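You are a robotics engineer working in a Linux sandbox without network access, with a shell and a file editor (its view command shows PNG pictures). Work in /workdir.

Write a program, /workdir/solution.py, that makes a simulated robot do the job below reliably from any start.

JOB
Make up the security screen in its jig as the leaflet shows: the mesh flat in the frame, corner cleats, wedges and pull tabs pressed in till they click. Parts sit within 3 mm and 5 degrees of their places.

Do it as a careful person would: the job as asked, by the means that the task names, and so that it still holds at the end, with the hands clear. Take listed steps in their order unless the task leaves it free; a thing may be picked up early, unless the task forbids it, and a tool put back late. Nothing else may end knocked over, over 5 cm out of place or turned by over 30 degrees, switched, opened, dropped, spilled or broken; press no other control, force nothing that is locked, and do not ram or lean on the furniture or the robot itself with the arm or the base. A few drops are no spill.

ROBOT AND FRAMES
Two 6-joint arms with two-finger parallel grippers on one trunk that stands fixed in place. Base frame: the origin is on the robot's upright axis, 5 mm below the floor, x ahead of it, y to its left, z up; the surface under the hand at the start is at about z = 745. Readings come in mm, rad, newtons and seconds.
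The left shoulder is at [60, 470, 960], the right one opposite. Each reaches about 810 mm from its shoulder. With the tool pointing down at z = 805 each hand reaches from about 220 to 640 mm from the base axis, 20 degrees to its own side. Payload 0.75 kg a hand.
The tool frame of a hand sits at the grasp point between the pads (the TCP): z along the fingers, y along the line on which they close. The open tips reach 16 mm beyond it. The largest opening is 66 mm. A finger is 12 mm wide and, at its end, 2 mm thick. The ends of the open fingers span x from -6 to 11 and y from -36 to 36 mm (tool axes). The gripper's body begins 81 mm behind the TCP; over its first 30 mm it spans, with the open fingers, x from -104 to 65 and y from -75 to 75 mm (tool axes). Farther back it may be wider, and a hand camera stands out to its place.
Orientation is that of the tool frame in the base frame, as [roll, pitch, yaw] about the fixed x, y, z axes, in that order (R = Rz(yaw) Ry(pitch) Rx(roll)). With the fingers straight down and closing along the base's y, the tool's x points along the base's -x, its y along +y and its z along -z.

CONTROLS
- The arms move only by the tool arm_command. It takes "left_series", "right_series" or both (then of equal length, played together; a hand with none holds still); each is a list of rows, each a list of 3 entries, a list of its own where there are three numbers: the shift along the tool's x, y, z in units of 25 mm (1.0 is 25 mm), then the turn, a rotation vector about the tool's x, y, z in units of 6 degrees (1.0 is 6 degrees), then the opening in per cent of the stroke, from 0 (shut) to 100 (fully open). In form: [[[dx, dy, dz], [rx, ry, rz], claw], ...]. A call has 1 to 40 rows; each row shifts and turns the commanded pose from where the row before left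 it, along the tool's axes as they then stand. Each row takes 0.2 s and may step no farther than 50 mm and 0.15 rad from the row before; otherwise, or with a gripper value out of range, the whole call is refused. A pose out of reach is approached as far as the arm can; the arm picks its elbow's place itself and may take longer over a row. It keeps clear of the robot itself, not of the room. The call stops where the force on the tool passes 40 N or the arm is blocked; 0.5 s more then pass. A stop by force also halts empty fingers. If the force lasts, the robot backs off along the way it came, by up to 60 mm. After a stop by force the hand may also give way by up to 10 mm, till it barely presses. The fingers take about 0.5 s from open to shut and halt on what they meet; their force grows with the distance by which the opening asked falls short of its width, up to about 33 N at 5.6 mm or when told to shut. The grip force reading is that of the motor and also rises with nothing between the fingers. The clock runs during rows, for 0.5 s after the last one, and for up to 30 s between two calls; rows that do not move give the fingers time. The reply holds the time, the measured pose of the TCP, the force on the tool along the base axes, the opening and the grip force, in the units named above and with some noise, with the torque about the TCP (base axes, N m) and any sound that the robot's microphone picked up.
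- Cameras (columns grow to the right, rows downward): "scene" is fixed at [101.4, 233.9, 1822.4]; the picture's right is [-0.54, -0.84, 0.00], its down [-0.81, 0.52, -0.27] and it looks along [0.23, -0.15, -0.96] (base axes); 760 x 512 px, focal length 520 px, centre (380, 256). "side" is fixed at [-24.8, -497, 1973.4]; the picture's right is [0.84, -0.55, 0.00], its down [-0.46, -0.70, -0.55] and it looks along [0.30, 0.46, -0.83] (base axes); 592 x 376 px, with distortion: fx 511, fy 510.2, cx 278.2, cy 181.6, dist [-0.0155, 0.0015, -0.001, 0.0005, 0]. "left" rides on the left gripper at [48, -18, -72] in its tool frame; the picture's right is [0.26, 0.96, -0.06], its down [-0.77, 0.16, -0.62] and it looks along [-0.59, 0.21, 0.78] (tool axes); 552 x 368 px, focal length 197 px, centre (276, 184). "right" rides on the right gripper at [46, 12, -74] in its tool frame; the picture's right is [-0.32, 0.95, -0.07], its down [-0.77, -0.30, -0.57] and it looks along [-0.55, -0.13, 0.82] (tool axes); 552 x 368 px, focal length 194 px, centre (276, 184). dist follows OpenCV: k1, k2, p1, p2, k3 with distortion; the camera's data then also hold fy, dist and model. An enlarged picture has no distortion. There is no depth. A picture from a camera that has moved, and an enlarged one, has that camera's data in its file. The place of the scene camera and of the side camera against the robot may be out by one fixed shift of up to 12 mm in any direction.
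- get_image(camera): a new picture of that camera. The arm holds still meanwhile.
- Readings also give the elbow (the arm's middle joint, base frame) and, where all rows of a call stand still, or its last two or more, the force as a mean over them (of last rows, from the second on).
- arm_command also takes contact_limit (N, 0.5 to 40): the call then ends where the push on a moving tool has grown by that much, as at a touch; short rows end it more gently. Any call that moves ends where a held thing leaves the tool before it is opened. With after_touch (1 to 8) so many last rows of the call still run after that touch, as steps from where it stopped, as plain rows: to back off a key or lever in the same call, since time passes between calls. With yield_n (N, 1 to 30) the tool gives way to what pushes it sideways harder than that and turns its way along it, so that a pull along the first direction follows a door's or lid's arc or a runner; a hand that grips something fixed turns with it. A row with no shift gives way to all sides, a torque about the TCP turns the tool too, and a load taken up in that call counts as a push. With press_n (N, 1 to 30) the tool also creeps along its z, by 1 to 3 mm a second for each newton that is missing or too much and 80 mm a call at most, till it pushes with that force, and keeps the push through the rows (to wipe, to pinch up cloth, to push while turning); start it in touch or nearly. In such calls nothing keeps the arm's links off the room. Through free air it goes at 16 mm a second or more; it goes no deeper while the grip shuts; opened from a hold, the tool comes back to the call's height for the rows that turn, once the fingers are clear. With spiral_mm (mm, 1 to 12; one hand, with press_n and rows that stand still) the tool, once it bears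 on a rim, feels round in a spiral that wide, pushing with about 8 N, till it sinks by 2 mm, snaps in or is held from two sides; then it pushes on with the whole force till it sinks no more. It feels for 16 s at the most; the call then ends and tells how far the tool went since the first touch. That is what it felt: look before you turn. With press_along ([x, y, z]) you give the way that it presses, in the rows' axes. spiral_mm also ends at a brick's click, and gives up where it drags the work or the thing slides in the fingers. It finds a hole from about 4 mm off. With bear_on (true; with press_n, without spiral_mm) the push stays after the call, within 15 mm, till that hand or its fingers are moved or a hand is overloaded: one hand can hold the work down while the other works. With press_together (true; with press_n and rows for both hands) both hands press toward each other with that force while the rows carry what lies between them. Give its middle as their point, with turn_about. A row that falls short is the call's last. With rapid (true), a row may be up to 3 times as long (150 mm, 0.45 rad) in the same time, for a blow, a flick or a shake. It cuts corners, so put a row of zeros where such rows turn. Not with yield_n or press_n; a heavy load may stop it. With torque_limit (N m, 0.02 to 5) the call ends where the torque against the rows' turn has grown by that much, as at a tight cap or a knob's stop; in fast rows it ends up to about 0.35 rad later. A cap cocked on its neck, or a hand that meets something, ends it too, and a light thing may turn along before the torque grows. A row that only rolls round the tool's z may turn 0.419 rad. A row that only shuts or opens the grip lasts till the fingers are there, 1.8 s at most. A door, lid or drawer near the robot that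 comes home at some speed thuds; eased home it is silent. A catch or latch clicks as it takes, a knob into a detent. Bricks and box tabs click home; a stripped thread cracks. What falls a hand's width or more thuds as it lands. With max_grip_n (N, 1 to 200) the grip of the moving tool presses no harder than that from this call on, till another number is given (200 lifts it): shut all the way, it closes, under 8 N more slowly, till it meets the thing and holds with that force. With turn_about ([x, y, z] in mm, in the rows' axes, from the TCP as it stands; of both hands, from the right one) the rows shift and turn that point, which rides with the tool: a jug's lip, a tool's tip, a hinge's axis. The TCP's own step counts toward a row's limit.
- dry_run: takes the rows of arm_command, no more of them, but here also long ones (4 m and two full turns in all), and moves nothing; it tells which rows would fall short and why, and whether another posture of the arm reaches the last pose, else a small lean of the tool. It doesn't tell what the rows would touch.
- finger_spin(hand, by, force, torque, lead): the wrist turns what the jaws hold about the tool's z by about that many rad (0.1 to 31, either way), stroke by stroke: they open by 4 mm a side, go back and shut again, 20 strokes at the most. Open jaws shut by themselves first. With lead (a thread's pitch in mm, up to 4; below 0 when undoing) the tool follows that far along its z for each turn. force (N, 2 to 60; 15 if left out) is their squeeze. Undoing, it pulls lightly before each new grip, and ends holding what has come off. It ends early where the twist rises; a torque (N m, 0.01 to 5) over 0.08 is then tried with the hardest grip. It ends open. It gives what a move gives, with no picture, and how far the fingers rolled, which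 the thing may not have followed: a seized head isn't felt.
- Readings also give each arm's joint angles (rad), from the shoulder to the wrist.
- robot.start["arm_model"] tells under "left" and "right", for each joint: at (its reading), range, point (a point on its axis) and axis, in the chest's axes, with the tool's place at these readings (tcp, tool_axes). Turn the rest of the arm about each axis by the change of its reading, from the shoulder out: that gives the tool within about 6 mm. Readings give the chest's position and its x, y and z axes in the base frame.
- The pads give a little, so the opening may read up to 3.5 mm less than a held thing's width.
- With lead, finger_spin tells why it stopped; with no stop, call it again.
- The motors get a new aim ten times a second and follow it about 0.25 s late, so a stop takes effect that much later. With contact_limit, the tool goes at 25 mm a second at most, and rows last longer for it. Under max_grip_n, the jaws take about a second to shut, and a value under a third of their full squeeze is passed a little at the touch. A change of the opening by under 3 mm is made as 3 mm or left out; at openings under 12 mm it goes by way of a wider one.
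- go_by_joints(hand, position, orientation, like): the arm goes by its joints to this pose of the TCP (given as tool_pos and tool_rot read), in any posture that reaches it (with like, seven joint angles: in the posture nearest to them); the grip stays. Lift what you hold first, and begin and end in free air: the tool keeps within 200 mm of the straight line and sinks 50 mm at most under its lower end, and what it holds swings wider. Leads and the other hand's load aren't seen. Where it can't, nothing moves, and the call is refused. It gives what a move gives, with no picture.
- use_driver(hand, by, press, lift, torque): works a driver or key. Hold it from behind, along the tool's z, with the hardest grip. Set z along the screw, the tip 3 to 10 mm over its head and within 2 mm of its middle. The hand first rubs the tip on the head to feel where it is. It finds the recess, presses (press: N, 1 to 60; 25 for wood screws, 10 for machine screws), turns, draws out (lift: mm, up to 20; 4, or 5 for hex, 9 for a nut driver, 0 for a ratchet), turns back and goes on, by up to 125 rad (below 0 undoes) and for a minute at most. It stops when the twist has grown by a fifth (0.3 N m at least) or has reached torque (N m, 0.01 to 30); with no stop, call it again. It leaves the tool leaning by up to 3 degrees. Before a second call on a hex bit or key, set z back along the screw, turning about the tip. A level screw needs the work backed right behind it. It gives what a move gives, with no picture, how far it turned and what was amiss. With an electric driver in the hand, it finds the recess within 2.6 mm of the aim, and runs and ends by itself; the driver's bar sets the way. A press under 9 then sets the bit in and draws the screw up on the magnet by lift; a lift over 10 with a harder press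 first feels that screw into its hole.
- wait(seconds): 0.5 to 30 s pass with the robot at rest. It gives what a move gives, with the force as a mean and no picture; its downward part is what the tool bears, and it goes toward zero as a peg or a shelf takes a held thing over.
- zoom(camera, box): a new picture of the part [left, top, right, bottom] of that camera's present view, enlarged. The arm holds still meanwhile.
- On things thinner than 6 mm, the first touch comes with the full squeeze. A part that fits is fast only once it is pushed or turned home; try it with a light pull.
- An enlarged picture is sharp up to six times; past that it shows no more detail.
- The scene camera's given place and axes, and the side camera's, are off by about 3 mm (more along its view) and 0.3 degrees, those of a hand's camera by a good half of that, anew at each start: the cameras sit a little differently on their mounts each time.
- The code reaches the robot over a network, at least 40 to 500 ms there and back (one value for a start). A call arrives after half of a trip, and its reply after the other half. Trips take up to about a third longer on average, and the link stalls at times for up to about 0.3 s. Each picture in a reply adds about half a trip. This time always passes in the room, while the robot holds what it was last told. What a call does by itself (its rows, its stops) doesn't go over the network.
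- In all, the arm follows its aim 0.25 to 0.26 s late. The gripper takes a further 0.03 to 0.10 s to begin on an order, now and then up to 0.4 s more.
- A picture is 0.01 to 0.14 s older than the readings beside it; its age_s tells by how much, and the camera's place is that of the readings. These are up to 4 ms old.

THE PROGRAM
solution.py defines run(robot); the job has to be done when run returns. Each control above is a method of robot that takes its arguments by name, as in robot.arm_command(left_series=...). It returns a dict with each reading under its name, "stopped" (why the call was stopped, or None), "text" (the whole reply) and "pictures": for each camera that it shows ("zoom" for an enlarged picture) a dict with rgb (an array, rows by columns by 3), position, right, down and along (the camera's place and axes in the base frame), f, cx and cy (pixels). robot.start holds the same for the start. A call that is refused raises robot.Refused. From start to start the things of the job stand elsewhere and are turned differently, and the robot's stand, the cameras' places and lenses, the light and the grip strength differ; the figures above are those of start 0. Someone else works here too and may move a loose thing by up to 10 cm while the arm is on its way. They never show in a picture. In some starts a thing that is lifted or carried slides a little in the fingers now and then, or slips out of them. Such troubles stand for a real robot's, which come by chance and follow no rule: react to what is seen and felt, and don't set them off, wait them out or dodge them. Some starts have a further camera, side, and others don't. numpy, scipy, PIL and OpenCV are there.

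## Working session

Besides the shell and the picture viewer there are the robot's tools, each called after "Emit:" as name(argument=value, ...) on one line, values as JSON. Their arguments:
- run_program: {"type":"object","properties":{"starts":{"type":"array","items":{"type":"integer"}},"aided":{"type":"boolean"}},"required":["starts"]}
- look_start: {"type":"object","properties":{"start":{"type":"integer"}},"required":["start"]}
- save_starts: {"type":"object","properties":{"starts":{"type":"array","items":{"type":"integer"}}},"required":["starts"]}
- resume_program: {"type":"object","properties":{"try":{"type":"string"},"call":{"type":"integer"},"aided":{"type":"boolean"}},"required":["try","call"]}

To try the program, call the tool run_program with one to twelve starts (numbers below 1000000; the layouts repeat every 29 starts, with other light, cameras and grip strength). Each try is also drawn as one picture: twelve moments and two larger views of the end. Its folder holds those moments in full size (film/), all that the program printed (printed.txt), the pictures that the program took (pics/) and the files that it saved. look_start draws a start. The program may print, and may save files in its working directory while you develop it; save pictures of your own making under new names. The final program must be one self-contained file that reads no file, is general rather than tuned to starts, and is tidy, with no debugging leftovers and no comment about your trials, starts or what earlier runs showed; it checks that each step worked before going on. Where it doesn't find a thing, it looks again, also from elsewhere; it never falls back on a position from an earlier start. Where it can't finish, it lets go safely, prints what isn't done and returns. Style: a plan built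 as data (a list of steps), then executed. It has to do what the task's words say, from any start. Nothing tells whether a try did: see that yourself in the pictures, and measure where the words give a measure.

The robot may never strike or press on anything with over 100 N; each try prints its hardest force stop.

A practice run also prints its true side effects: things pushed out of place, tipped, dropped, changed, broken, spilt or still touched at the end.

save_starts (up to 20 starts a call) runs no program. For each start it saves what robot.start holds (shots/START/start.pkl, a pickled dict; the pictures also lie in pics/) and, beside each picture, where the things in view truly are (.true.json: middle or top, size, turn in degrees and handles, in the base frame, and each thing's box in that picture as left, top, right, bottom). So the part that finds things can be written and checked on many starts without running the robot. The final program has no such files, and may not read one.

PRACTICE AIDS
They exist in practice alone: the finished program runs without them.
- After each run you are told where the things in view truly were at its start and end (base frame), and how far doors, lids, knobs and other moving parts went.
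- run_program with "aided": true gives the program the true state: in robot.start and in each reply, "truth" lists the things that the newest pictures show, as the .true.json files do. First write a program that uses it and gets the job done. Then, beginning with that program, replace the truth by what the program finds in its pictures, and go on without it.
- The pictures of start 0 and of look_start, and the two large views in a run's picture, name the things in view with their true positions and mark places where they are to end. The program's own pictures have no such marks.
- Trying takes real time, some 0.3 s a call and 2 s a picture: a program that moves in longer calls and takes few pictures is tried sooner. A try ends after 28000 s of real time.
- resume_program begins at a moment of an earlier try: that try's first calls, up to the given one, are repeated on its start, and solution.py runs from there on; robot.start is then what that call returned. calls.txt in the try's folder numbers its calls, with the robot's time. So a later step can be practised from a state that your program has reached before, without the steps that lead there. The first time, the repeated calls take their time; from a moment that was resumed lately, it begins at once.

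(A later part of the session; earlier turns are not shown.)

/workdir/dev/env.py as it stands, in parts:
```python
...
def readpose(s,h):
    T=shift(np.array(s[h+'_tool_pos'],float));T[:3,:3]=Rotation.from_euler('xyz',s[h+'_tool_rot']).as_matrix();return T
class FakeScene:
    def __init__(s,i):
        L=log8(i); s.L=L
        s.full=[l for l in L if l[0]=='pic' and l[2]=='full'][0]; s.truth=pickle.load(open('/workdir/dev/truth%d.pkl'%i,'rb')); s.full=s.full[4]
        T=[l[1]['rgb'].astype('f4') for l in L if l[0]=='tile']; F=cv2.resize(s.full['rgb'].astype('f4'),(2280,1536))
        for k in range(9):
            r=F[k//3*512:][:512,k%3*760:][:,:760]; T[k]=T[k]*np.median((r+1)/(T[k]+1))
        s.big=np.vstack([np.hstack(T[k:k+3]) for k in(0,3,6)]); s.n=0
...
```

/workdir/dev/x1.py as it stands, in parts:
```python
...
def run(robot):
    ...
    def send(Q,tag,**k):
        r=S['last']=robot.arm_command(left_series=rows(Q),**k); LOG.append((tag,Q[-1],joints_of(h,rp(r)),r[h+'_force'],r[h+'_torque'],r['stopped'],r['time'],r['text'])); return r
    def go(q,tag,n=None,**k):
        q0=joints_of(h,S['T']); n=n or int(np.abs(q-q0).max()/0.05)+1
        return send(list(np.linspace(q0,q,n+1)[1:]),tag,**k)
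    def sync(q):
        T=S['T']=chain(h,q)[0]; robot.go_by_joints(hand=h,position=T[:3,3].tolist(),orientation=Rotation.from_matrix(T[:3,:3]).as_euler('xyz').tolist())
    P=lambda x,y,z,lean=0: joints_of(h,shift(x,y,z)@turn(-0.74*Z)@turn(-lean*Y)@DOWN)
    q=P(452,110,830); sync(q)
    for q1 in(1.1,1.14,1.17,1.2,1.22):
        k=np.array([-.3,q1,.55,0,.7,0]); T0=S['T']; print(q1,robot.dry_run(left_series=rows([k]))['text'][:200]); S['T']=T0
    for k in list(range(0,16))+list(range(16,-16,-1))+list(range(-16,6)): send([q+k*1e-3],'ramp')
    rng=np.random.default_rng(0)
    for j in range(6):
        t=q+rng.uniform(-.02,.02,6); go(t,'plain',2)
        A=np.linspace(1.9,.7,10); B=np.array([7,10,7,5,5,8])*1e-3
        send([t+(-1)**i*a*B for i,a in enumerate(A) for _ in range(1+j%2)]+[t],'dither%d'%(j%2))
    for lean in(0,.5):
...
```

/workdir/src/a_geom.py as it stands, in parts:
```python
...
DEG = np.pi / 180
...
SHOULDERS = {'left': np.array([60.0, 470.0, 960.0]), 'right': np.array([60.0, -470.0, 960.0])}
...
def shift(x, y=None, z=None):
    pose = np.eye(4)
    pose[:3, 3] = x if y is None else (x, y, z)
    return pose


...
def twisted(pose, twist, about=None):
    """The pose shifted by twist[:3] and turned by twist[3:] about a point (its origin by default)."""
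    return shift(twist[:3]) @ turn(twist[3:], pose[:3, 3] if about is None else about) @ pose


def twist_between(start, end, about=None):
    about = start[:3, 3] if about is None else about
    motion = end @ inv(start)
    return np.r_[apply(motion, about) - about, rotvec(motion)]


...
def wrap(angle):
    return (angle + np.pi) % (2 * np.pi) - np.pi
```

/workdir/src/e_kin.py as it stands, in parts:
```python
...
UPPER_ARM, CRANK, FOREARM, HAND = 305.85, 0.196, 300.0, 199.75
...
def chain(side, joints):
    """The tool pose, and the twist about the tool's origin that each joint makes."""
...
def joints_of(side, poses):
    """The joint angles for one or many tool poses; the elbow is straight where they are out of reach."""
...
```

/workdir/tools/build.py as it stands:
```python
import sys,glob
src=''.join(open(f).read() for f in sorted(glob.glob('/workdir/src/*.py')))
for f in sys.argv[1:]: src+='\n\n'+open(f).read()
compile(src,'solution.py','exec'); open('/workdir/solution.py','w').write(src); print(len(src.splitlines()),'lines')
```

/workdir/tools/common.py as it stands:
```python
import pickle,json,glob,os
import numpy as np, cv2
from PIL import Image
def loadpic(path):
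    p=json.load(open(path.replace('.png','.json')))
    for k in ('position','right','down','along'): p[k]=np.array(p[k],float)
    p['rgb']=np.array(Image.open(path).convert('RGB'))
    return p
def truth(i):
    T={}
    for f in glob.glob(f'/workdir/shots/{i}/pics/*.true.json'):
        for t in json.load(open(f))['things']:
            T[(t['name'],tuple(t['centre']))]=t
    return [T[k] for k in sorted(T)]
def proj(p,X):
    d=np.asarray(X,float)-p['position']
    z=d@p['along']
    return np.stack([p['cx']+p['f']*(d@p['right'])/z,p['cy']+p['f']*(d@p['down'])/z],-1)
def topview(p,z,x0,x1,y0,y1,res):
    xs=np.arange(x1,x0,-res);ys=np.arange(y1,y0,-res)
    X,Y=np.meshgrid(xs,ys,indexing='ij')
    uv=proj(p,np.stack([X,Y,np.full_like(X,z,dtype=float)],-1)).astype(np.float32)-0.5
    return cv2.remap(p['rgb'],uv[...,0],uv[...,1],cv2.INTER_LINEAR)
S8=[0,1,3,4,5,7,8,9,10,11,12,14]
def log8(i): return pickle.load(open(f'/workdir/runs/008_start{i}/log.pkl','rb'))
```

```bash
cd /workdir && cat > /tmp/t.py <<'E'
exec(open('/workdir/dev/env.py').read())
np.set_printoptions(precision=2)
L=pickle.load(open('/workdir/runs/009_start0/log.pkl','rb'))
R=[l for l in L if l[0]=='ramp']
T0=np.array([chain('left',l[1])[0] for l in R]); M=np.array([l[2] for l in R]); rng=np.random.default_rng(0); f=lambda v,d:np.round(v/d)*d
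for dp,dr,kind in((1e-6,.01,'e'),(1,.01,'e'),(1e-6,.005,'e'),(1,.001,'e'),(1e-6,.01,'r'),(1,.01,'r'),(2,.001,'e')):
    best=(9e9,)
    for it in range(2500):
        o=rng.uniform(-.5,.5,6) if it<1500 else best[1]+rng.normal(0,.1,6)
        T=T0.copy(); r=Rotation.from_matrix(T[:,:3,:3]); T[:,:3,3]=f(T[:,:3,3]+o[:3]*dp,dp)
        T[:,:3,:3]=(Rotation.from_euler('xyz',f(r.as_euler('xyz')+o[3:]*dr,dr)) if kind=='e' else Rotation.from_rotvec(f(r.as_rotvec()+o[3:]*dr,dr))).as_matrix()
        e=(joints_of('left',T)-M)*1e3; c=np.diff(e,axis=0).std(0)
        if (c**2).sum()<best[0]: best=((c**2).sum(),o,c)
    print(dp,dr,kind,best[1:])
for j in range(6): print(j,' '.join('%.0f'%x for x in np.diff(M[:,j])*1e3))
import re
print(R[3][7][:420])
E
python3 /tmp/t.py
```

```text
1e-06 0.01 e (array([ 0.46,  0.18,  0.28, -0.01,  0.41, -0.4 ]), array([1.28, 3.4 , 6.42, 3.3 , 8.1 , 1.94]))
1 0.01 e (array([ 0.18, -0.07, -0.07,  0.3 ,  0.4 ,  0.48]), array([1.36, 3.47, 6.31, 2.95, 7.96, 3.28]))
1e-06 0.005 e (array([-0.27,  0.5 , -0.18,  0.15,  0.3 , -0.12]), array([1.2 , 2.22, 3.84, 2.44, 5.19, 2.08]))
1 0.001 e (array([ 0.34, -0.27, -0.1 , -0.21,  0.33,  0.67]), array([1.  , 1.48, 1.95, 2.08, 4.66, 1.27]))
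1e-06 0.01 r (array([ 0.08, -0.12, -0.4 , -0.27,  0.14, -0.36]), array([1.52, 2.72, 4.74, 3.83, 6.5 , 3.34]))
1 0.01 r (array([ 0.1 ,  0.43, -0.36, -0.28,  0.14, -0.34]), array([1.58, 2.82, 4.65, 3.83, 6.41, 3.36]))
2 0.001 e (array([ 0.11,  0.16, -0.14, -0.21, -0.29, -0.25]), array([1.61, 3.27, 4.48, 2.08, 4.64, 1.86]))
0 0 0 0 -0 0 2 2 0 2 0 0 0 -0 1 2 0 0 0 -0 0 -0 0 -0 -0 -0 0 0 -0 -0 -1 -3 0 -2 -1 0 -0 -0 -2 0 -2 -1 -2 -0 0 -0 -2 -2 0 -0 -0 -1 0 0 -0 1 0 0 -0 -0 1 -0 1 0 0 2 0 2 1 1
1 -1 1 -1 1 -1 2 2 0 2 0 1 4 -0 0 2 -0 0 0 1 -0 0 1 -0 -1 2 -1 -1 0 -0 0 1 -0 -1 0 0 -1 -0 -1 1 0 -0 1 -3 -1 1 1 -3 1 -2 -2 -1 0 -1 -1 1 0 -0 0 1 -1 1 -0 -0 1 -0 -0 -0 1 -0
2 1 -2 6 1 1 -3 2 0 4 -1 -1 -1 1 5 2 0 -1 0 -5 1 -0 -0 -1 2 -3 -4 2 -2 0 -0 -1 -4 2 -2 -2 2 0 -0 -2 0 -5 -2 1 1 -2 -4 2 -2 1 0 4 -1 2 1 -1 0 1 -0 -2 4 0 0 0 -1 0 0 4 -1 1
3 0 0 0 -0 0 0 0 0 0 0 10 0 -0 0 0 -0 0 0 -0 -2 0 0 -2 -0 -1 0 -2 -0 0 -0 -0 -0 -0 -0 -2 -8 -0 -0 -0 -0 0 1 -6 -0 0 0 0 -8 0 0 4 1 1 5 -2 0 -0 3 0 2 -0 2 0 0 1 0 0 0 2
4 -3 -4 -7 10 -3 1 3 -0 4 0 0 6 -2 -6 9 -2 2 0 6 -14 2 5 -5 -1 0 5 -3 -11 1 4 -7 6 -7 4 -1 -5 1 -8 3 2 0 2 -8 -0 -1 5 -3 1 -7 -3 2 1 -6 1 9 0 1 2 1 -1 -2 12 -0 -5 5 -0 -2 1 1
5 0 0 0 -0 0 3 2 0 2 0 1 0 -0 1 2 0 0 0 -0 1 -0 0 -1 -0 0 0 1 -0 -0 -3 -2 -1 -3 -0 1 -2 -0 -4 0 -1 -1 -5 0 0 -0 2 -4 -1 -0 4 -0 1 0 -0 -1 0 2 0 -0 -0 -0 2 0 1 2 1 2 1 0
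time: 6.2
left_tool_pos: [448.7, 113.2, 819.3]
left_tool_rot: [3.14, -0.021, 2.403]
left_force: [1.8, -2.2, 2.8]
left_torque: [0.02, 0.07, 0.02]
left_grip_width: 0.0
left_gripper_force: 25.9
left_joint angles: [0.744, 0.782, 0.0, 1.171, -0.002, 1.211, 0.005]
left_elbow: [247.1, 298.1, 1131.0]
right_tool_pos: [348.0, -41.8, 954.1]
right_tool_rot: [-3.121, -0.016, -3.133]
right_force: [0.6, 0.4, -0.7]
right_torque: [0.
```

```bash
cd /workdir && python3 - <<'E'
s=open('/workdir/dev/x1.py').read()
s=s[:s.index("    for q1 in")]+'''    T=S['T'].copy()
    for k in range(8): send([q],'zero')
    for k in range(8): send([q+(k%2)*1e-5],'tiny')
    for k in range(25): send([q+np.eye(6)[0]*k*1e-3],'waist')
    q=q+np.eye(6)[0]*24e-3
    for k in range(25): send([q+np.eye(6)[4]*k*1e-3],'pitch')
    q=q+np.eye(6)[4]*24e-3
    for k in range(25): send([q+np.eye(6)[3]*k*1e-3],'roll')
    q=q+np.eye(6)[3]*24e-3
    for k in range(25): send([q+np.eye(6)[2]*k*1e-3],'elbow')
    T=S['T'].copy()
    for k in range(25): send([joints_of(h,shift(0,0,-.7*k)@T)],'down')
    for q1 in(1.1,1.14,1.17,1.2,1.22,1.25):
        r=go(np.array([-.2,q1,.4,0,.7,0]),'limit'); print(q1,r['left_joint angles'],r['stopped'])
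    pickle.dump(LOG,open('log.pkl','wb'))
'''
open('/workdir/dev/x1.py','w').write(s)
E
python3 tools/build.py dev/x1.py
```

```text
906 lines
```

Emit:
run_program(starts=[0], aided=true)

```text
start 0: the program ran to its end; ended at 132 s after 148 calls; force stops 0; side effects: none; picture: runs/010_start0/film.png
truly, at the start (base frame, mm): long frame bar middle [675.0, 393.0, 752.0], turned 54.0 degrees; short frame bar middle [364.0, 419.0, 752.0], turned -74.0 degrees; long frame bar middle [510.0, 473.0, 752.0], turned -66.0 degrees; short frame bar middle [299.0, 354.0, 752.0], turned -75.0 degrees; steel mesh sheet middle [523.0, -199.0, 772.0], turned -80.0 degrees; corner cleat middle [291.0, 573.0, 753.0], turned 123.0 degrees; long mesh wedge middle [398.0, -228.0, 761.0], turned -85.0 degrees; corner cleat middle [224.0, 391.0, 753.0], turned 1.0 degrees; short mesh wedge middle [314.0, -235.0, 761.0], turned 95.0 degrees; pull tab middle [292.0, -8.0, 752.0], turned -11.0 degrees; corner cleat middle [287.0, 169.0, 753.0], turned 87.0 degrees; long mesh wedge middle [356.0, -231.0, 761.0], turned -85.0 degrees; corner cleat middle [252.0, 77.0, 753.0], turned 25.0 degrees; short mesh wedge middle [473.0, -66.0, 752.0], turned 3.0 degrees; pull tab middle [294.0, -72.0, 752.0], turned -77.0 degrees; wedge board middle [335.0, -233.0, 753.0], turned -85.0 degrees
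truly, at the end (base frame, mm): long frame bar middle [675.0, 393.0, 752.0], turned 54.0 degrees; short frame bar middle [364.0, 419.0, 752.0], turned -74.0 degrees; long frame bar middle [510.0, 473.0, 752.0], turned -66.0 degrees; short frame bar middle [299.0, 354.0, 752.0], turned -75.0 degrees; steel mesh sheet middle [523.0, -199.0, 772.0], turned -80.0 degrees; corner cleat middle [291.0, 573.0, 753.0], turned 123.0 degrees; long mesh wedge middle [398.0, -228.0, 761.0], turned -85.0 degrees; corner cleat middle [224.0, 391.0, 753.0], turned 1.0 degrees; short mesh wedge middle [314.0, -235.0, 761.0], turned 95.0 degrees; pull tab middle [292.0, -8.0, 752.0], turned -11.0 degrees; corner cleat middle [287.0, 169.0, 753.0], turned 87.0 degrees; long mesh wedge middle [356.0, -231.0, 761.0], turned -85.0 degrees; corner cleat middle [252.0, 77.0, 753.0], turned 25.0 degrees; short mesh wedge middle [473.0, -66.0, 752.0], turned 3.0 degrees; pull tab middle [294.0, -72.0, 752.0], turned -77.0 degrees; wedge board middle [335.0, -233.0, 753.0], turned -85.0 degrees
1.1 [0.199, 1.098, 0.0, 0.45, 0.005, 0.693, -0.003] None
1.14 [0.199, 1.136, 0.0, 0.449, 0.002, 0.688, -0.002] None
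1.17 [0.199, 1.175, 0.0, 0.435, 0.002, 0.698, -0.002] None
1.2 [0.199, 1.182, 0.0, 0.442, 0.002, 0.693, -0.002] None
1.22 [0.199, 1.183, 0.0, 0.435, 0.0, 0.698, -0.002] None
1.25 [0.197, 1.183, 0.0, 0.483, 0.003, 0.663, -0.003] None
```

```bash
cd /workdir && cat > /tmp/t.py <<'E'
exec(open('/workdir/dev/env.py').read())
L=pickle.load(open('/workdir/runs/010_start0/log.pkl','rb'))
for tag in('zero','tiny','waist','pitch','roll','elbow','down'):
    R=[l for l in L if l[0]==tag]; print(tag)
    for j in range(6):
        e=np.array([l[1][j]-l[2][j] for l in R])*1e3
        if np.ptp(e)>1.5: print(' ',j,' '.join('%.0f'%x for x in e))
E
python3 /tmp/t.py
```

```text
zero
tiny
waist
  0 0 1 2 3 5 6 6 6 6 5 5 6 6 6 7 8 9 8 9 8 9 8 9 10 9
  1 -14 -14 -14 -14 -15 -15 -14 -14 -14 -15 -14 -14 -15 -15 -14 -14 -14 -13 -13 -14 -14 -15 -15 -15 -15
  2 -7 -7 -7 -7 -5 -5 -6 -8 -7 -7 -7 -7 -5 -5 -8 -8 -8 -10 -10 -8 -8 -6 -5 -6 -6
  3 -2 -2 -2 -2 -2 -2 -2 2 2 2 2 2 2 2 2 -1 1 -1 -1 -1 -1 1 -2 -2 -2
  4 -8 -8 -8 -8 -10 -10 -5 2 2 4 4 4 1 1 2 2 -2 -1 -1 -2 -2 -4 -2 -0 -0
  5 2 2 2 2 2 2 2 2 2 2 1 1 2 1 0 2 1 2 2 1 1 1 2 2 1
pitch
  0 9 9 9 9 9 8 8 8 8 8 8 8 7 7 7 6 6 6 5 5 5 5 5 5 5
  2 -6 -6 -6 -8 -8 -7 -7 -7 -13 -12 -12 -11 -13 -13 -13 -14 -14 -14 -12 -12 -12 -12 -12 -12 -12
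  3 -2 -2 -2 -2 -2 -2 -2 -2 -2 -2 -2 -2 2 2 2 2 2 2 2 2 2 2 2 2 2
  4 -0 1 3 7 8 4 5 6 9 4 5 5 1 2 3 5 6 7 -4 -3 -2 -1 -0 3 4
  5 1 1 1 1 1 0 0 0 -0 -0 -0 -0 -0 -0 -0 0 0 0 0 0 0 0 0 0 0
roll
  1 -15 -15 -15 -15 -15 -15 -15 -15 -15 -14 -15 -15 -15 -14 -14 -14 -14 -14 -14 -15 -15 -15 -13 -13 -13
  2 -12 -12 -12 -12 -12 -12 -13 -13 -13 -13 -13 -13 -13 -14 -14 -13 -13 -13 -13 -12 -12 -12 -15 -15 -15
  3 2 3 4 5 6 7 7 8 9 10 -1 -0 1 2 3 4 5 6 7 8 9 10 0 1 2
  4 4 4 4 4 4 4 4 4 4 5 4 4 4 5 5 5 5 5 5 2 2 2 3 3 3
elbow
  1 -13 -13 -13 -14 -14 -14 -14 -14 -15 -15 -15 -14 -14 -14 -14 -15 -15 -16 -16 -16 -16 -16 -16 -16 -16
  2 -15 -14 -13 -11 -10 -9 -9 -14 -13 -12 -10 -11 -10 -9 -8 -7 -6 -9 -9 -8 -7 -6 -5 -4 -3
  3 2 2 2 2 2 2 2 -0 -0 -0 -0 -0 -0 -0 -0 -0 -0 1 4 2 2 2 2 2 2
  4 3 3 3 5 5 5 7 8 3 3 5 4 4 4 4 4 4 6 -0 -5 -5 -5 0 0 0
  5 1 1 1 1 1 1 0 2 2 2 2 1 1 1 1 1 1 1 2 3 3 3 1 1 1
down
  1 -16 -15 -14 -13 -12 -11 -10 -9 -8 -8 -8 -8 -7 -6 -6 -7 -7 -6 -5 -5 -3 -6 -4 -3 -5
  2 -3 -4 -6 -5 -6 -5 -7 -8 -7 -6 -7 -5 -11 -10 -10 -10 -9 -12 -12 -12 -12 -10 -12 -12 -11
  4 0 2 3 1 2 1 2 4 2 3 2 3 6 5 5 6 5 5 4 6 4 3 5 4 5
  5 1 1 2 1 2 1 1 2 2 3 2 2 2 2 2 2 2 1 0 0 0 1 1 1 1
```

```bash
cd /workdir && cat > /tmp/t.py <<'E'
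exec(open('/workdir/dev/env.py').read())
f=lambda v,d:np.round(v/d)*d
def play(A,M):
    out=[]
    for j in (0,2,3,4,5):
        b=np.arange(0,10.1,.5)*1e-3; x=np.full(len(b),A[0,j]); S=[]
        for a in A[:,j]: x=np.clip(x,a-b,a+b); S.append(x)
        r=(np.array(S)-M[:,j,None])[5:].std(0); out.append((r.min()*1e3,b[r.argmin()]*1e3))
    return np.array(out).T
for run in('009','010'):
    L=pickle.load(open('/workdir/runs/%s_start0/log.pkl'%run,'rb')); R=[l for l in L if l[0] in('ramp','waist','pitch','roll','elbow','down')]
    T0=np.array([chain('left',l[1])[0] for l in R]); M=np.array([l[2] for l in R]); res=[]
    for dp in(1e-6,.5,1):
      for dr,kind in((1e-6,'e'),(.01,'e'),(.005,'e'),(.5*DEG,'e'),(DEG,'e'),(.01,'r'),(.01,'q'),(.005,'q'),(.01,'m')):
        T=T0.copy(); r=Rotation.from_matrix(T[:,:3,:3]); T[:,:3,3]=f(T[:,:3,3],dp)
        T[:,:3,:3]={'e':lambda:Rotation.from_euler('xyz',f(r.as_euler('xyz'),dr)),'r':lambda:Rotation.from_rotvec(f(r.as_rotvec(),dr)),'q':lambda:Rotation.from_quat(f(r.as_quat(),dr)),'m':lambda:Rotation.from_matrix(f(r.as_matrix(),dr))}[kind]().as_matrix()
        res.append((play(joints_of('left',T),M),dp,dr,kind))
    for r in res[:1]+sorted(res,key=lambda r:r[0][0].sum())[:3]: print(run,r[0][0],r[0][1],r[1:])
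E
python3 /tmp/t.py
```

```text
009 [0.87 2.56 2.36 3.51 1.69] [6.  1.5 1.5 1.5 4.5] (1e-06, 1e-06, 'e')
009 [0.87 2.56 2.36 3.51 1.69] [6.  1.5 1.5 1.5 4.5] (1e-06, 1e-06, 'e')
009 [0.83 2.41 2.52 3.33 2.16] [6.  3.5 1.5 3.5 5. ] (1e-06, 0.005, 'e')
009 [0.94 2.79 2.36 3.57 1.69] [6.  1.5 1.5 1.5 4.5] (0.5, 1e-06, 'e')
010 [1.38 3.   2.19 3.09 0.72] [5.5 2.  2.  0.  0. ] (1e-06, 1e-06, 'e')
010 [1.2  3.02 2.19 3.13 0.78] [5.5 2.  2.  0.  0.5] (0.5, 1e-06, 'e')
010 [1.24 3.12 2.19 3.04 0.79] [6.5 4.5 2.  0.  1.5] (1, 1e-06, 'e')
010 [1.38 3.   2.19 3.09 0.72] [5.5 2.  2.  0.  0. ] (1e-06, 1e-06, 'e')
```

```bash
cd /workdir && cat > /tmp/t.py <<'E'
exec(open('/workdir/dev/env.py').read())
for i in range(15):
    T=pickle.load(open('/workdir/dev/truth%d.pkl'%i,'rb')) if i in S8 else truth(i); o=[]
    for t in T:
        if not any(k in t['name'] for k in('bar','sheet','cleat','tab','mesh wedge')): continue
        d=min((np.array(t['centre'][:2])-s[:2] for s in SHOULDERS.values()),key=np.linalg.norm); r=np.linalg.norm(d); a=(t['yaw']-np.degrees(np.arctan2(d[1],d[0]))+90)%180-90
        if r>575 or r<230: o.append('%s r%.0f a%.0f'%(t['name'].replace('frame ','').replace('mesh ',''),r,a))
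    print(i,o)
D=[]
for i in S8:
    prev={}
    for l in log8(i):
        if l[0]=='move':
            h=l[1];T=shift(l[2]);T[:3,:3]=l[3]; q=joints_of(h,T); m=joints_of(h,readpose(l[4],h))
            if h in prev and np.abs(q-joints_of(h,prev[h])).max()>.05:
                d=q-joints_of(h,twisted(T,.3*twist_between(T,prev[h]))); D.append((q,wrap(q-m),d,i))
            prev[h]=T
q,e,d,I=map(np.array,zip(*D)); load=(.55*np.sin(q[:,1]+CRANK)+.35*np.sin(q[:,1]+q[:,2])+.1*np.sin(q[:,1]+q[:,2]+q[:,4]))
for j in range(6):
    for s in(1,-1):
        k=s*d[:,j]>.012; p=np.polyfit(load[k],e[k,j]*1e3,1); print(j,s,k.sum(),'at .45 %.1f at .9 %.1f'%(np.polyval(p,.45),np.polyval(p,.9)),'res %.1f'%(e[k,j]*1e3-np.polyval(p,load[k])).std())
E
python3 /tmp/t.py
```

```text
0 ['corner cleat r182 a27', 'long bar r620 a61', 'short wedge r578 a-41']
1 ['long bar r636 a-75', 'steel sheet r604 a33']
2 ['steel sheet r619 a-85']
3 ['corner cleat r681 a-81', 'long bar r584 a-87', 'pull tab r195 a52']
4 ['short bar r692 a-54', 'steel sheet r612 a39']
5 ['short bar r609 a-54', 'short bar r635 a-52']
6 ['corner cleat r209 a-80', 'long bar r660 a26', 'steel sheet r600 a87']
7 ['long bar r592 a-69', 'long bar r683 a84']
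8 ['long bar r640 a-61', 'steel sheet r640 a53']
9 ['corner cleat r211 a-57', 'long wedge r693 a54']
10 ['short bar r642 a-67', 'short wedge r668 a56']
11 ['long bar r594 a67', 'steel sheet r581 a52']
12 ['long bar r618 a89', 'long wedge r641 a-17']
13 ['corner cleat r652 a-73', 'short bar r597 a-48']
14 ['long bar r629 a89']
0 1 90 at .45 6.3 at .9 1.0 res 3.8
0 -1 93 at .45 -3.0 at .9 -3.7 res 3.8
1 1 125 at .45 9.9 at .9 0.4 res 5.7
1 -1 58 at .45 -10.3 at .9 -27.1 res 4.3
2 1 62 at .45 3.0 at .9 12.0 res 5.2
2 -1 129 at .45 -13.3 at .9 1.4 res 9.0
3 1 62 at .45 -10.5 at .9 -3.7 res 8.9
3 -1 71 at .45 -8.3 at .9 -9.0 res 11.4
4 1 102 at .45 5.9 at .9 -7.8 res 6.0
4 -1 89 at .45 0.6 at .9 -10.5 res 5.7
5 1 80 at .45 15.9 at .9 6.4 res 8.3
5 -1 89 at .45 -1.3 at .9 -4.2 res 7.6
```

```bash
cd /workdir && ls -la . src dev tools && wc -l src/*.py && cat src/a_geom.py src/b_shape.py
```

```text
.:
total 88
drwxr-xr-x  9 agent agent  4096 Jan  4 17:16 .
drwxr-xr-x 22 root  root   4096 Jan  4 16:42 ..
drwxr-xr-x  3 agent agent  4096 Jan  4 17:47 dev
drwxr-xr-x  2 agent agent  4096 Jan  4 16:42 pics
drwxr-xr-x 22 agent agent  4096 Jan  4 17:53 runs
drwxr-xr-x 17 agent agent  4096 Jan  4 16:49 shots
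-rw-r--r--  1 agent agent 45749 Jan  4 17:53 solution.py
drwxr-xr-x  2 agent agent  4096 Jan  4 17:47 src
drwxr-xr-x  3 agent agent  4096 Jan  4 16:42 start0
drwxr-xr-x  2 agent agent  4096 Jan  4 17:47 tools

dev:
total 116
drwxr-xr-x 3 agent agent 4096 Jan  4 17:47 .
drwxr-xr-x 9 agent agent 4096 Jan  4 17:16 ..
drwxr-xr-x 2 agent agent 4096 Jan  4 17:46 bench
-rw-r--r-- 1 agent agent 5401 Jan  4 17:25 dims.py
-rw-r--r-- 1 agent agent 2582 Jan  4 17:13 dims_bar.py
-rw-r--r-- 1 agent agent 3629 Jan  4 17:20 dims_fing.py
-rw-r--r-- 1 agent agent 2213 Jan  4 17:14 dims_jig.py
-rw-r--r-- 1 agent agent 4960 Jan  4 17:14 dims_rest.py
-rw-r--r-- 1 agent agent 2679 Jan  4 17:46 env.py
-rw-r--r-- 1 agent agent 2556 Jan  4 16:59 lib0.py
-rw-r--r-- 1 agent agent 4643 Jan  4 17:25 old_shape.py
-rw-r--r-- 1 agent agent 1263 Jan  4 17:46 t_hand.py
-rw-r--r-- 1 agent agent 1692 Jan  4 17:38 t_survey.py
-rw-r--r-- 1 agent agent 2572 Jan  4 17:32 truth0.pkl
-rw-r--r-- 1 agent agent 2248 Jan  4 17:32 truth1.pkl
-rw-r--r-- 1 agent agent 2246 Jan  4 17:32 truth10.pkl
-rw-r--r-- 1 agent agent 2414 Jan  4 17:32 truth11.pkl
-rw-r--r-- 1 agent agent 2406 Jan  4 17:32 truth12.pkl
-rw-r--r-- 1 agent agent 2246 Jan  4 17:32 truth14.pkl
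-rw-r--r-- 1 agent agent 2572 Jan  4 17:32 truth3.pkl
-rw-r--r-- 1 agent agent 2572 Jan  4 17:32 truth4.pkl
-rw-r--r-- 1 agent agent 2246 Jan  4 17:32 truth5.pkl
-rw-r--r-- 1 agent agent 2406 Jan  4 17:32 truth7.pkl
-rw-r--r-- 1 agent agent 2246 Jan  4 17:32 truth8.pkl
-rw-r--r-- 1 agent agent 2572 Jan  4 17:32 truth9.pkl
-rw-r--r-- 1 agent agent 1803 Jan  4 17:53 x1.py

src:
total 64
drwxr-xr-x 2 agent agent  4096 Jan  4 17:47 .
drwxr-xr-x 9 agent agent  4096 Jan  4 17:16 ..
-rw-r--r-- 1 agent agent  2146 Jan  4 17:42 a_geom.py
-rw-r--r-- 1 agent agent  8903 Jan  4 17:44 b_shape.py
-rw-r--r-- 1 agent agent 12720 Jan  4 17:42 c_match.py
-rw-r--r-- 1 agent agent 14764 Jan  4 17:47 d_bench.py
-rw-r--r-- 1 agent agent  5411 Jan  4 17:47 e_kin.py

tools:
total 20
drwxr-xr-x 2 agent agent 4096 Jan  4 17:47 .
drwxr-xr-x 9 agent agent 4096 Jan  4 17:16 ..
-rw-r--r-- 1 agent agent  259 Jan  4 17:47 build.py
-rw-r--r-- 1 agent agent 1069 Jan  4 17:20 common.py
-rw-r--r-- 1 agent agent  787 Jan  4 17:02 mont.py
   79 src/a_geom.py
  181 src/b_shape.py
  234 src/c_match.py
  272 src/d_bench.py
  103 src/e_kin.py
  869 total
"""Makes up the small security screen in its jig, in the order of the leaflet.

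Every part has a solid model.  The scene camera finds the jig and the loose parts; the hand cameras
match the same models' edges to steer the fingers onto a part and the held part into its seat.
Lengths are in mm, angles in rad, poses are 4 x 4 matrices.
"""
import copy
import itertools
from collections import namedtuple

import cv2
import numpy as np
from scipy.spatial import cKDTree
from scipy.spatial.transform import Rotation

DEG = np.pi / 180
X, Y, Z = np.eye(3)
SHOULDERS = {'left': np.array([60.0, 470.0, 960.0]), 'right': np.array([60.0, -470.0, 960.0])}


class Trouble(Exception):
    """Something did not work out as it should."""


# ---------------------------------------------------------------- poses

def unit(v):
    return v / np.maximum(np.linalg.norm(v, axis=-1, keepdims=True), 1e-12)


def shift(x, y=None, z=None):
    pose = np.eye(4)
    pose[:3, 3] = x if y is None else (x, y, z)
    return pose


def turn(vector, about=None):
    """The turn by a rotation vector about a point."""
    pose = np.eye(4)
    pose[:3, :3] = cv2.Rodrigues(np.asarray(vector, float))[0]
    if about is not None:
        pose[:3, 3] = about - pose[:3, :3] @ about
    return pose


def inv(pose):
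    back = np.eye(4)
    back[:3, :3] = pose[:3, :3].T
    back[:3, 3] = -pose[:3, :3].T @ pose[:3, 3]
    return back


def apply(pose, points):
    return np.asarray(points, float) @ pose[:3, :3].T + pose[:3, 3]


def rotvec(pose):
    return Rotation.from_matrix(pose[:3, :3]).as_rotvec()


def twisted(pose, twist, about=None):
    """The pose shifted by twist[:3] and turned by twist[3:] about a point (its origin by default)."""
    return shift(twist[:3]) @ turn(twist[3:], pose[:3, 3] if about is None else about) @ pose


def twist_between(start, end, about=None):
    about = start[:3, 3] if about is None else about
    motion = end @ inv(start)
    return np.r_[apply(motion, about) - about, rotvec(motion)]


def heading(pose):
    return np.arctan2(pose[1, 0], pose[0, 0])


def wrap(angle):
    return (angle + np.pi) % (2 * np.pi) - np.pi


# ---------------------------------------------------------------- solid models

# A solid is a convex body through rings of equally many points; its edges may be rounded.
Solid = namedtuple('Solid', 'rings colour rounding', defaults=(0.0,))
Body = namedtuple('Body', 'shape pose')

GREY, YELLOW, BROWN, GREEN = (120, 120, 118), (215, 180, 105), (190, 140, 80), (48, 92, 60)
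WHITE, DARK, STEEL, BLACK = (225, 222, 210), (58, 58, 56), (66, 66, 62), (44, 44, 44)


def block(xs, ys, zs, colour, rounding=0.0, top=None, foot=None):
    """A box; top and foot give the width and height of a chamfer there."""
    (x0, x1), (y0, y1), (z0, z1) = sorted(xs), sorted(ys), zs
    levels = [(z0, foot[0]), (z0 + foot[1], 0)] if foot else [(z0, 0)]
    levels += [(z1 - top[1], 0), (z1, top[0])] if top else [(z1, 0)]
    return Solid([[(x0 + d, y0 + d, z), (x1 - d, y0 + d, z), (x1 - d, y1 - d, z), (x0 + d, y1 - d, z)]
                  for z, d in levels], colour, rounding)


def faces_and_edges(rings):
    """The planes of a convex solid, and its edges with the normals of the two faces beside each."""
    count, sides = rings.shape[:2]
    following = np.roll(rings, -1, 1)
    walls = np.cross(following[1:] - rings[:-1], rings[1:] - following[:-1]).reshape(-1, 3)
    lids = [np.cross(ring[1] - ring[0], ring[2] - ring[0]) for ring in (rings[0], rings[-1])]
    anchors = np.vstack([rings[:-1].reshape(-1, 3), rings[0, 0], rings[-1, 0]])
    normals = unit(np.vstack([walls, lids]))
    normals *= np.sign(((anchors - rings.mean((0, 1))) * normals).sum(1))[:, None]
    edges = []
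    for level, i in itertools.product(range(count), range(sides)):
        below = (level - 1) * sides + i if level else -2
        above = level * sides + i if level < count - 1 else -1
        edges.append((rings[level, i], following[level, i], normals[below], normals[above]))
        if level < count - 1:
            beside = level * sides + (i - 1) % sides
            edges.append((rings[level, i], rings[level + 1, i], normals[beside], normals[above]))
    return np.c_[normals, (normals * anchors).sum(1)], edges


class Shape:
    """A union of solids, with points sampled along their edges."""
    SPACING = 1.2

    def __init__(self, solids, scale=1.0):
        planes, rows, corners = [], [], []
        for solid in solids:
            rings = np.array(solid.rings, float) * scale
            faces, edges = faces_and_edges(rings)
            planes.append(faces)
            corners.append(rings.reshape(-1, 3))
            for a, b, first, second in edges:
                count = max(1, round(np.linalg.norm(b - a) / self.SPACING))
                points = a + np.outer((np.arange(count) + 0.5) / count, b - a)
                rows.append(np.c_[points, np.tile(np.r_[unit(b - a), first, second, solid.rounding], (count, 1))])
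        most = max(len(faces) for faces in planes)
        planes = np.array([faces[np.arange(most) % len(faces)] for faces in planes])
        self.normals, self.offsets = planes[..., :3], planes[..., 3]
        self.colours = np.array([solid.colour for solid in solids], float)
        self.lows, self.highs = (np.array([pick(c, axis=0) for c in corners]) for pick in (np.min, np.max))
        self.corners = np.vstack(corners)
        self.low, self.high = self.corners.min(0), self.corners.max(0)
        self.middle = (self.low + self.high) / 2
        self.radius = np.linalg.norm(self.high - self.low) / 2
        rows = np.vstack(rows)
        self.points, self.tangents, self.first, self.second = np.split(rows[:, :12], 4, axis=1)
        self.rounding = rows[:, 12]
        self.rank = np.arange(len(rows)) * 0.6180339887 % 1

    def distance(self, points, within=30.0):
        """About how far the points lie outside the shape, up to a limit; below zero inside."""
        result = np.full(len(points), within)
        near = np.flatnonzero(((points > self.low - within) & (points < self.high + within)).all(1))
        if len(near):
            heights = (points[near] @ self.normals.reshape(-1, 3).T).reshape(-1, *self.offsets.shape)
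            result[near] = np.minimum((heights - self.offsets).max(2).min(1), within)
        return result

    def cast(self, eye, rays):
        """For the rays that hit the shape: their numbers, lengths, and the normals and colours they meet."""
        rays = np.where(np.abs(rays) < 1e-9, 1e-9, rays)

        def passes(low, high, directions):
            a, b = (low - eye) / directions, (high - eye) / directions
            return np.maximum(np.minimum(a, b).max(-1), 0) <= np.maximum(a, b).min(-1)

        near = np.flatnonzero(passes(self.low, self.high, rays))
        ray, solid = np.nonzero(passes(self.lows, self.highs, rays[near, None]))
        ray = near[ray]
        rate = np.einsum('nkj,nj->nk', self.normals[solid], rays[ray])
        rate = np.where(np.abs(rate) < 1e-12, 1e-12, rate)
        crossing = (self.offsets - self.normals @ eye)[solid] / rate
        entries = np.where(rate < 0, crossing, -np.inf)
        length = entries.max(1)
        hits = np.flatnonzero((length > 0) & (length < np.where(rate > 0, crossing, np.inf).min(1)))
        hits = hits[np.argsort(length[hits])]
        hits = hits[np.unique(ray[hits], return_index=True)[1]]
        return ray[hits], length[hits], self.normals[solid[hits], entries[hits].argmax(1)], self.colours[solid[hits]]


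SIDES = (1, -1)
QUARTERS = tuple(itertools.product(SIDES, SIDES))
FRAME_LONG, FRAME_SHORT = 120.0, 90.0
BAR_WIDTH, BAR_HEIGHT, BAR_FLOOR, BAR_LEDGE = 36.0, 14.0, 6.0, 11.4
PLATE, REST_HEIGHT, BOARD_FLOOR, WIRE_PITCH = 12.0, 26.5, 9.0, 3.0


def jig_solids():
    """Origin in the middle of the plate's top, x along the long bars."""
    solids = [block((-140, 140), (-110, 110), (-PLATE, 0), YELLOW, 1.5)]
    stops = (((120.4, 134.4), (44.4, 104.4)), ((74.4, 122.4), (90.4, 104.4)), ((58, 83.6), (28, 53.6)))
    for (a, b), (xs, ys) in itertools.product(QUARTERS, stops):
        solids.append(block(np.multiply(a, xs), np.multiply(b, ys), (0, 6.8), BROWN, top=(2, 3)))
    return solids


def bar_solids(half, pocket):
    """Origin under the middle of the outer wall, y inward."""
    steps = (0, 2.4, 14.8, 20.9, 27.3, 29.3, BAR_WIDTH)
    heights = (BAR_HEIGHT, BAR_FLOOR, BAR_HEIGHT, BAR_FLOOR, BAR_HEIGHT, BAR_LEDGE)
    solids = [Solid([[(end * (half - 0.35 - y), y, z) for y, z in ((a, 0), (b, 0), (b, h), (a, h))]
                     for end in SIDES], GREEN) for a, b, h in zip(steps, steps[1:], heights)]
    ribs = [block((end * 13.3, end * 19), (2.4, 14.8), (BAR_FLOOR, BAR_HEIGHT), GREEN) for end in SIDES]
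    return solids + ribs * pocket


def cleat_solids():
    """Origin under the outer corner, the legs along x and y."""
    head, plug = ((0.3, 48.3), (0.3, 15.2)), ((2.7, 47.3), (2.7, 14.5))
    return ([block(*head[::way], (7.8, 15.6), WHITE, 1.0) for way in SIDES]
            + [block(*plug[::way], (0, 7.8), WHITE, foot=(1.2, 1.8)) for way in SIDES])


def wedge_solids(half, tongue):
    """Origin under the middle of the tongue, x along it."""
    return [block((-half, half), (-8, 8), (7, 15), DARK, 1.5),
            block((-tongue, tongue), (-3, 3), (0, 7), DARK, foot=(1.1, 1.4))]


def tab_solids():
    """Origin under the middle of the plug, x along it."""
    return [block((-13, 13), (-5.8, 5.8), (0, 7.8), DARK, foot=(1.2, 1.8)),
            block((-16, 16), (-6.7, 6.7), (7.8, 12), DARK, 0.9),
            block((-13, 13), (-3.5, 3.5), (12, 28.6), DARK, 2.0)]


def mesh_solids():
    return [block((-90, 90), (-60, 60), (0, 2), STEEL)]


def rest_solids():
    """The room that the rest takes up under the mesh, however it is turned."""
    ring = [(62, -26), (62, 26), (38, 50), (-38, 50), (-62, 26), (-62, -26), (-38, -50), (38, -50)]
    return [Solid([[(x, y, z) for x, y in ring] for z in (0, REST_HEIGHT - 3)], BROWN)]


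def board_solids():
    """Origin under the middle of the wedge board, x along its four grooves."""
    walls = (-78, -66.3, -59.7, -24.3, -17.7, 17.7, 24.3, 59.7, 66.3, 78)
    return ([block((-70, 70), (-78, 78), (0, BOARD_FLOOR), YELLOW)]
            + [block((-70, 70), ys, (BOARD_FLOOR, 16), YELLOW) for ys in zip(walls[::2], walls[1::2])])


TIP = np.array([3.4, 0.0, 15.4])
FINGER_SECTIONS = ((15.4, -1.3, 8.6, -0.1, 0.7), (-30, -16.3, 17.9, 3.6, 20.5), (-62, -30, 26, 5, 36))


def finger_solids(opening, sections=FINGER_SECTIONS):
    """Both fingers in the tool frame."""
    solids = []
    for side in SIDES:
        rings = [[(x, side * (opening / 2 + y), z) for x, y in ((x0, y0), (x1, y0), (x1, y1), (x0, y1))]
                 for z, x0, x1, y0, y1 in sections]
        solids += [Solid(pair, BLACK) for pair in zip(rings, rings[1:])]
    return solids


def leaflet_solids():
    """Origin under the middle of the lower edge; it leans back along y."""
    return [Solid([[(x, 0, 0), (x, 155, 270), (x, 220, 0)] for x in (-225, 225)], WHITE)]
```

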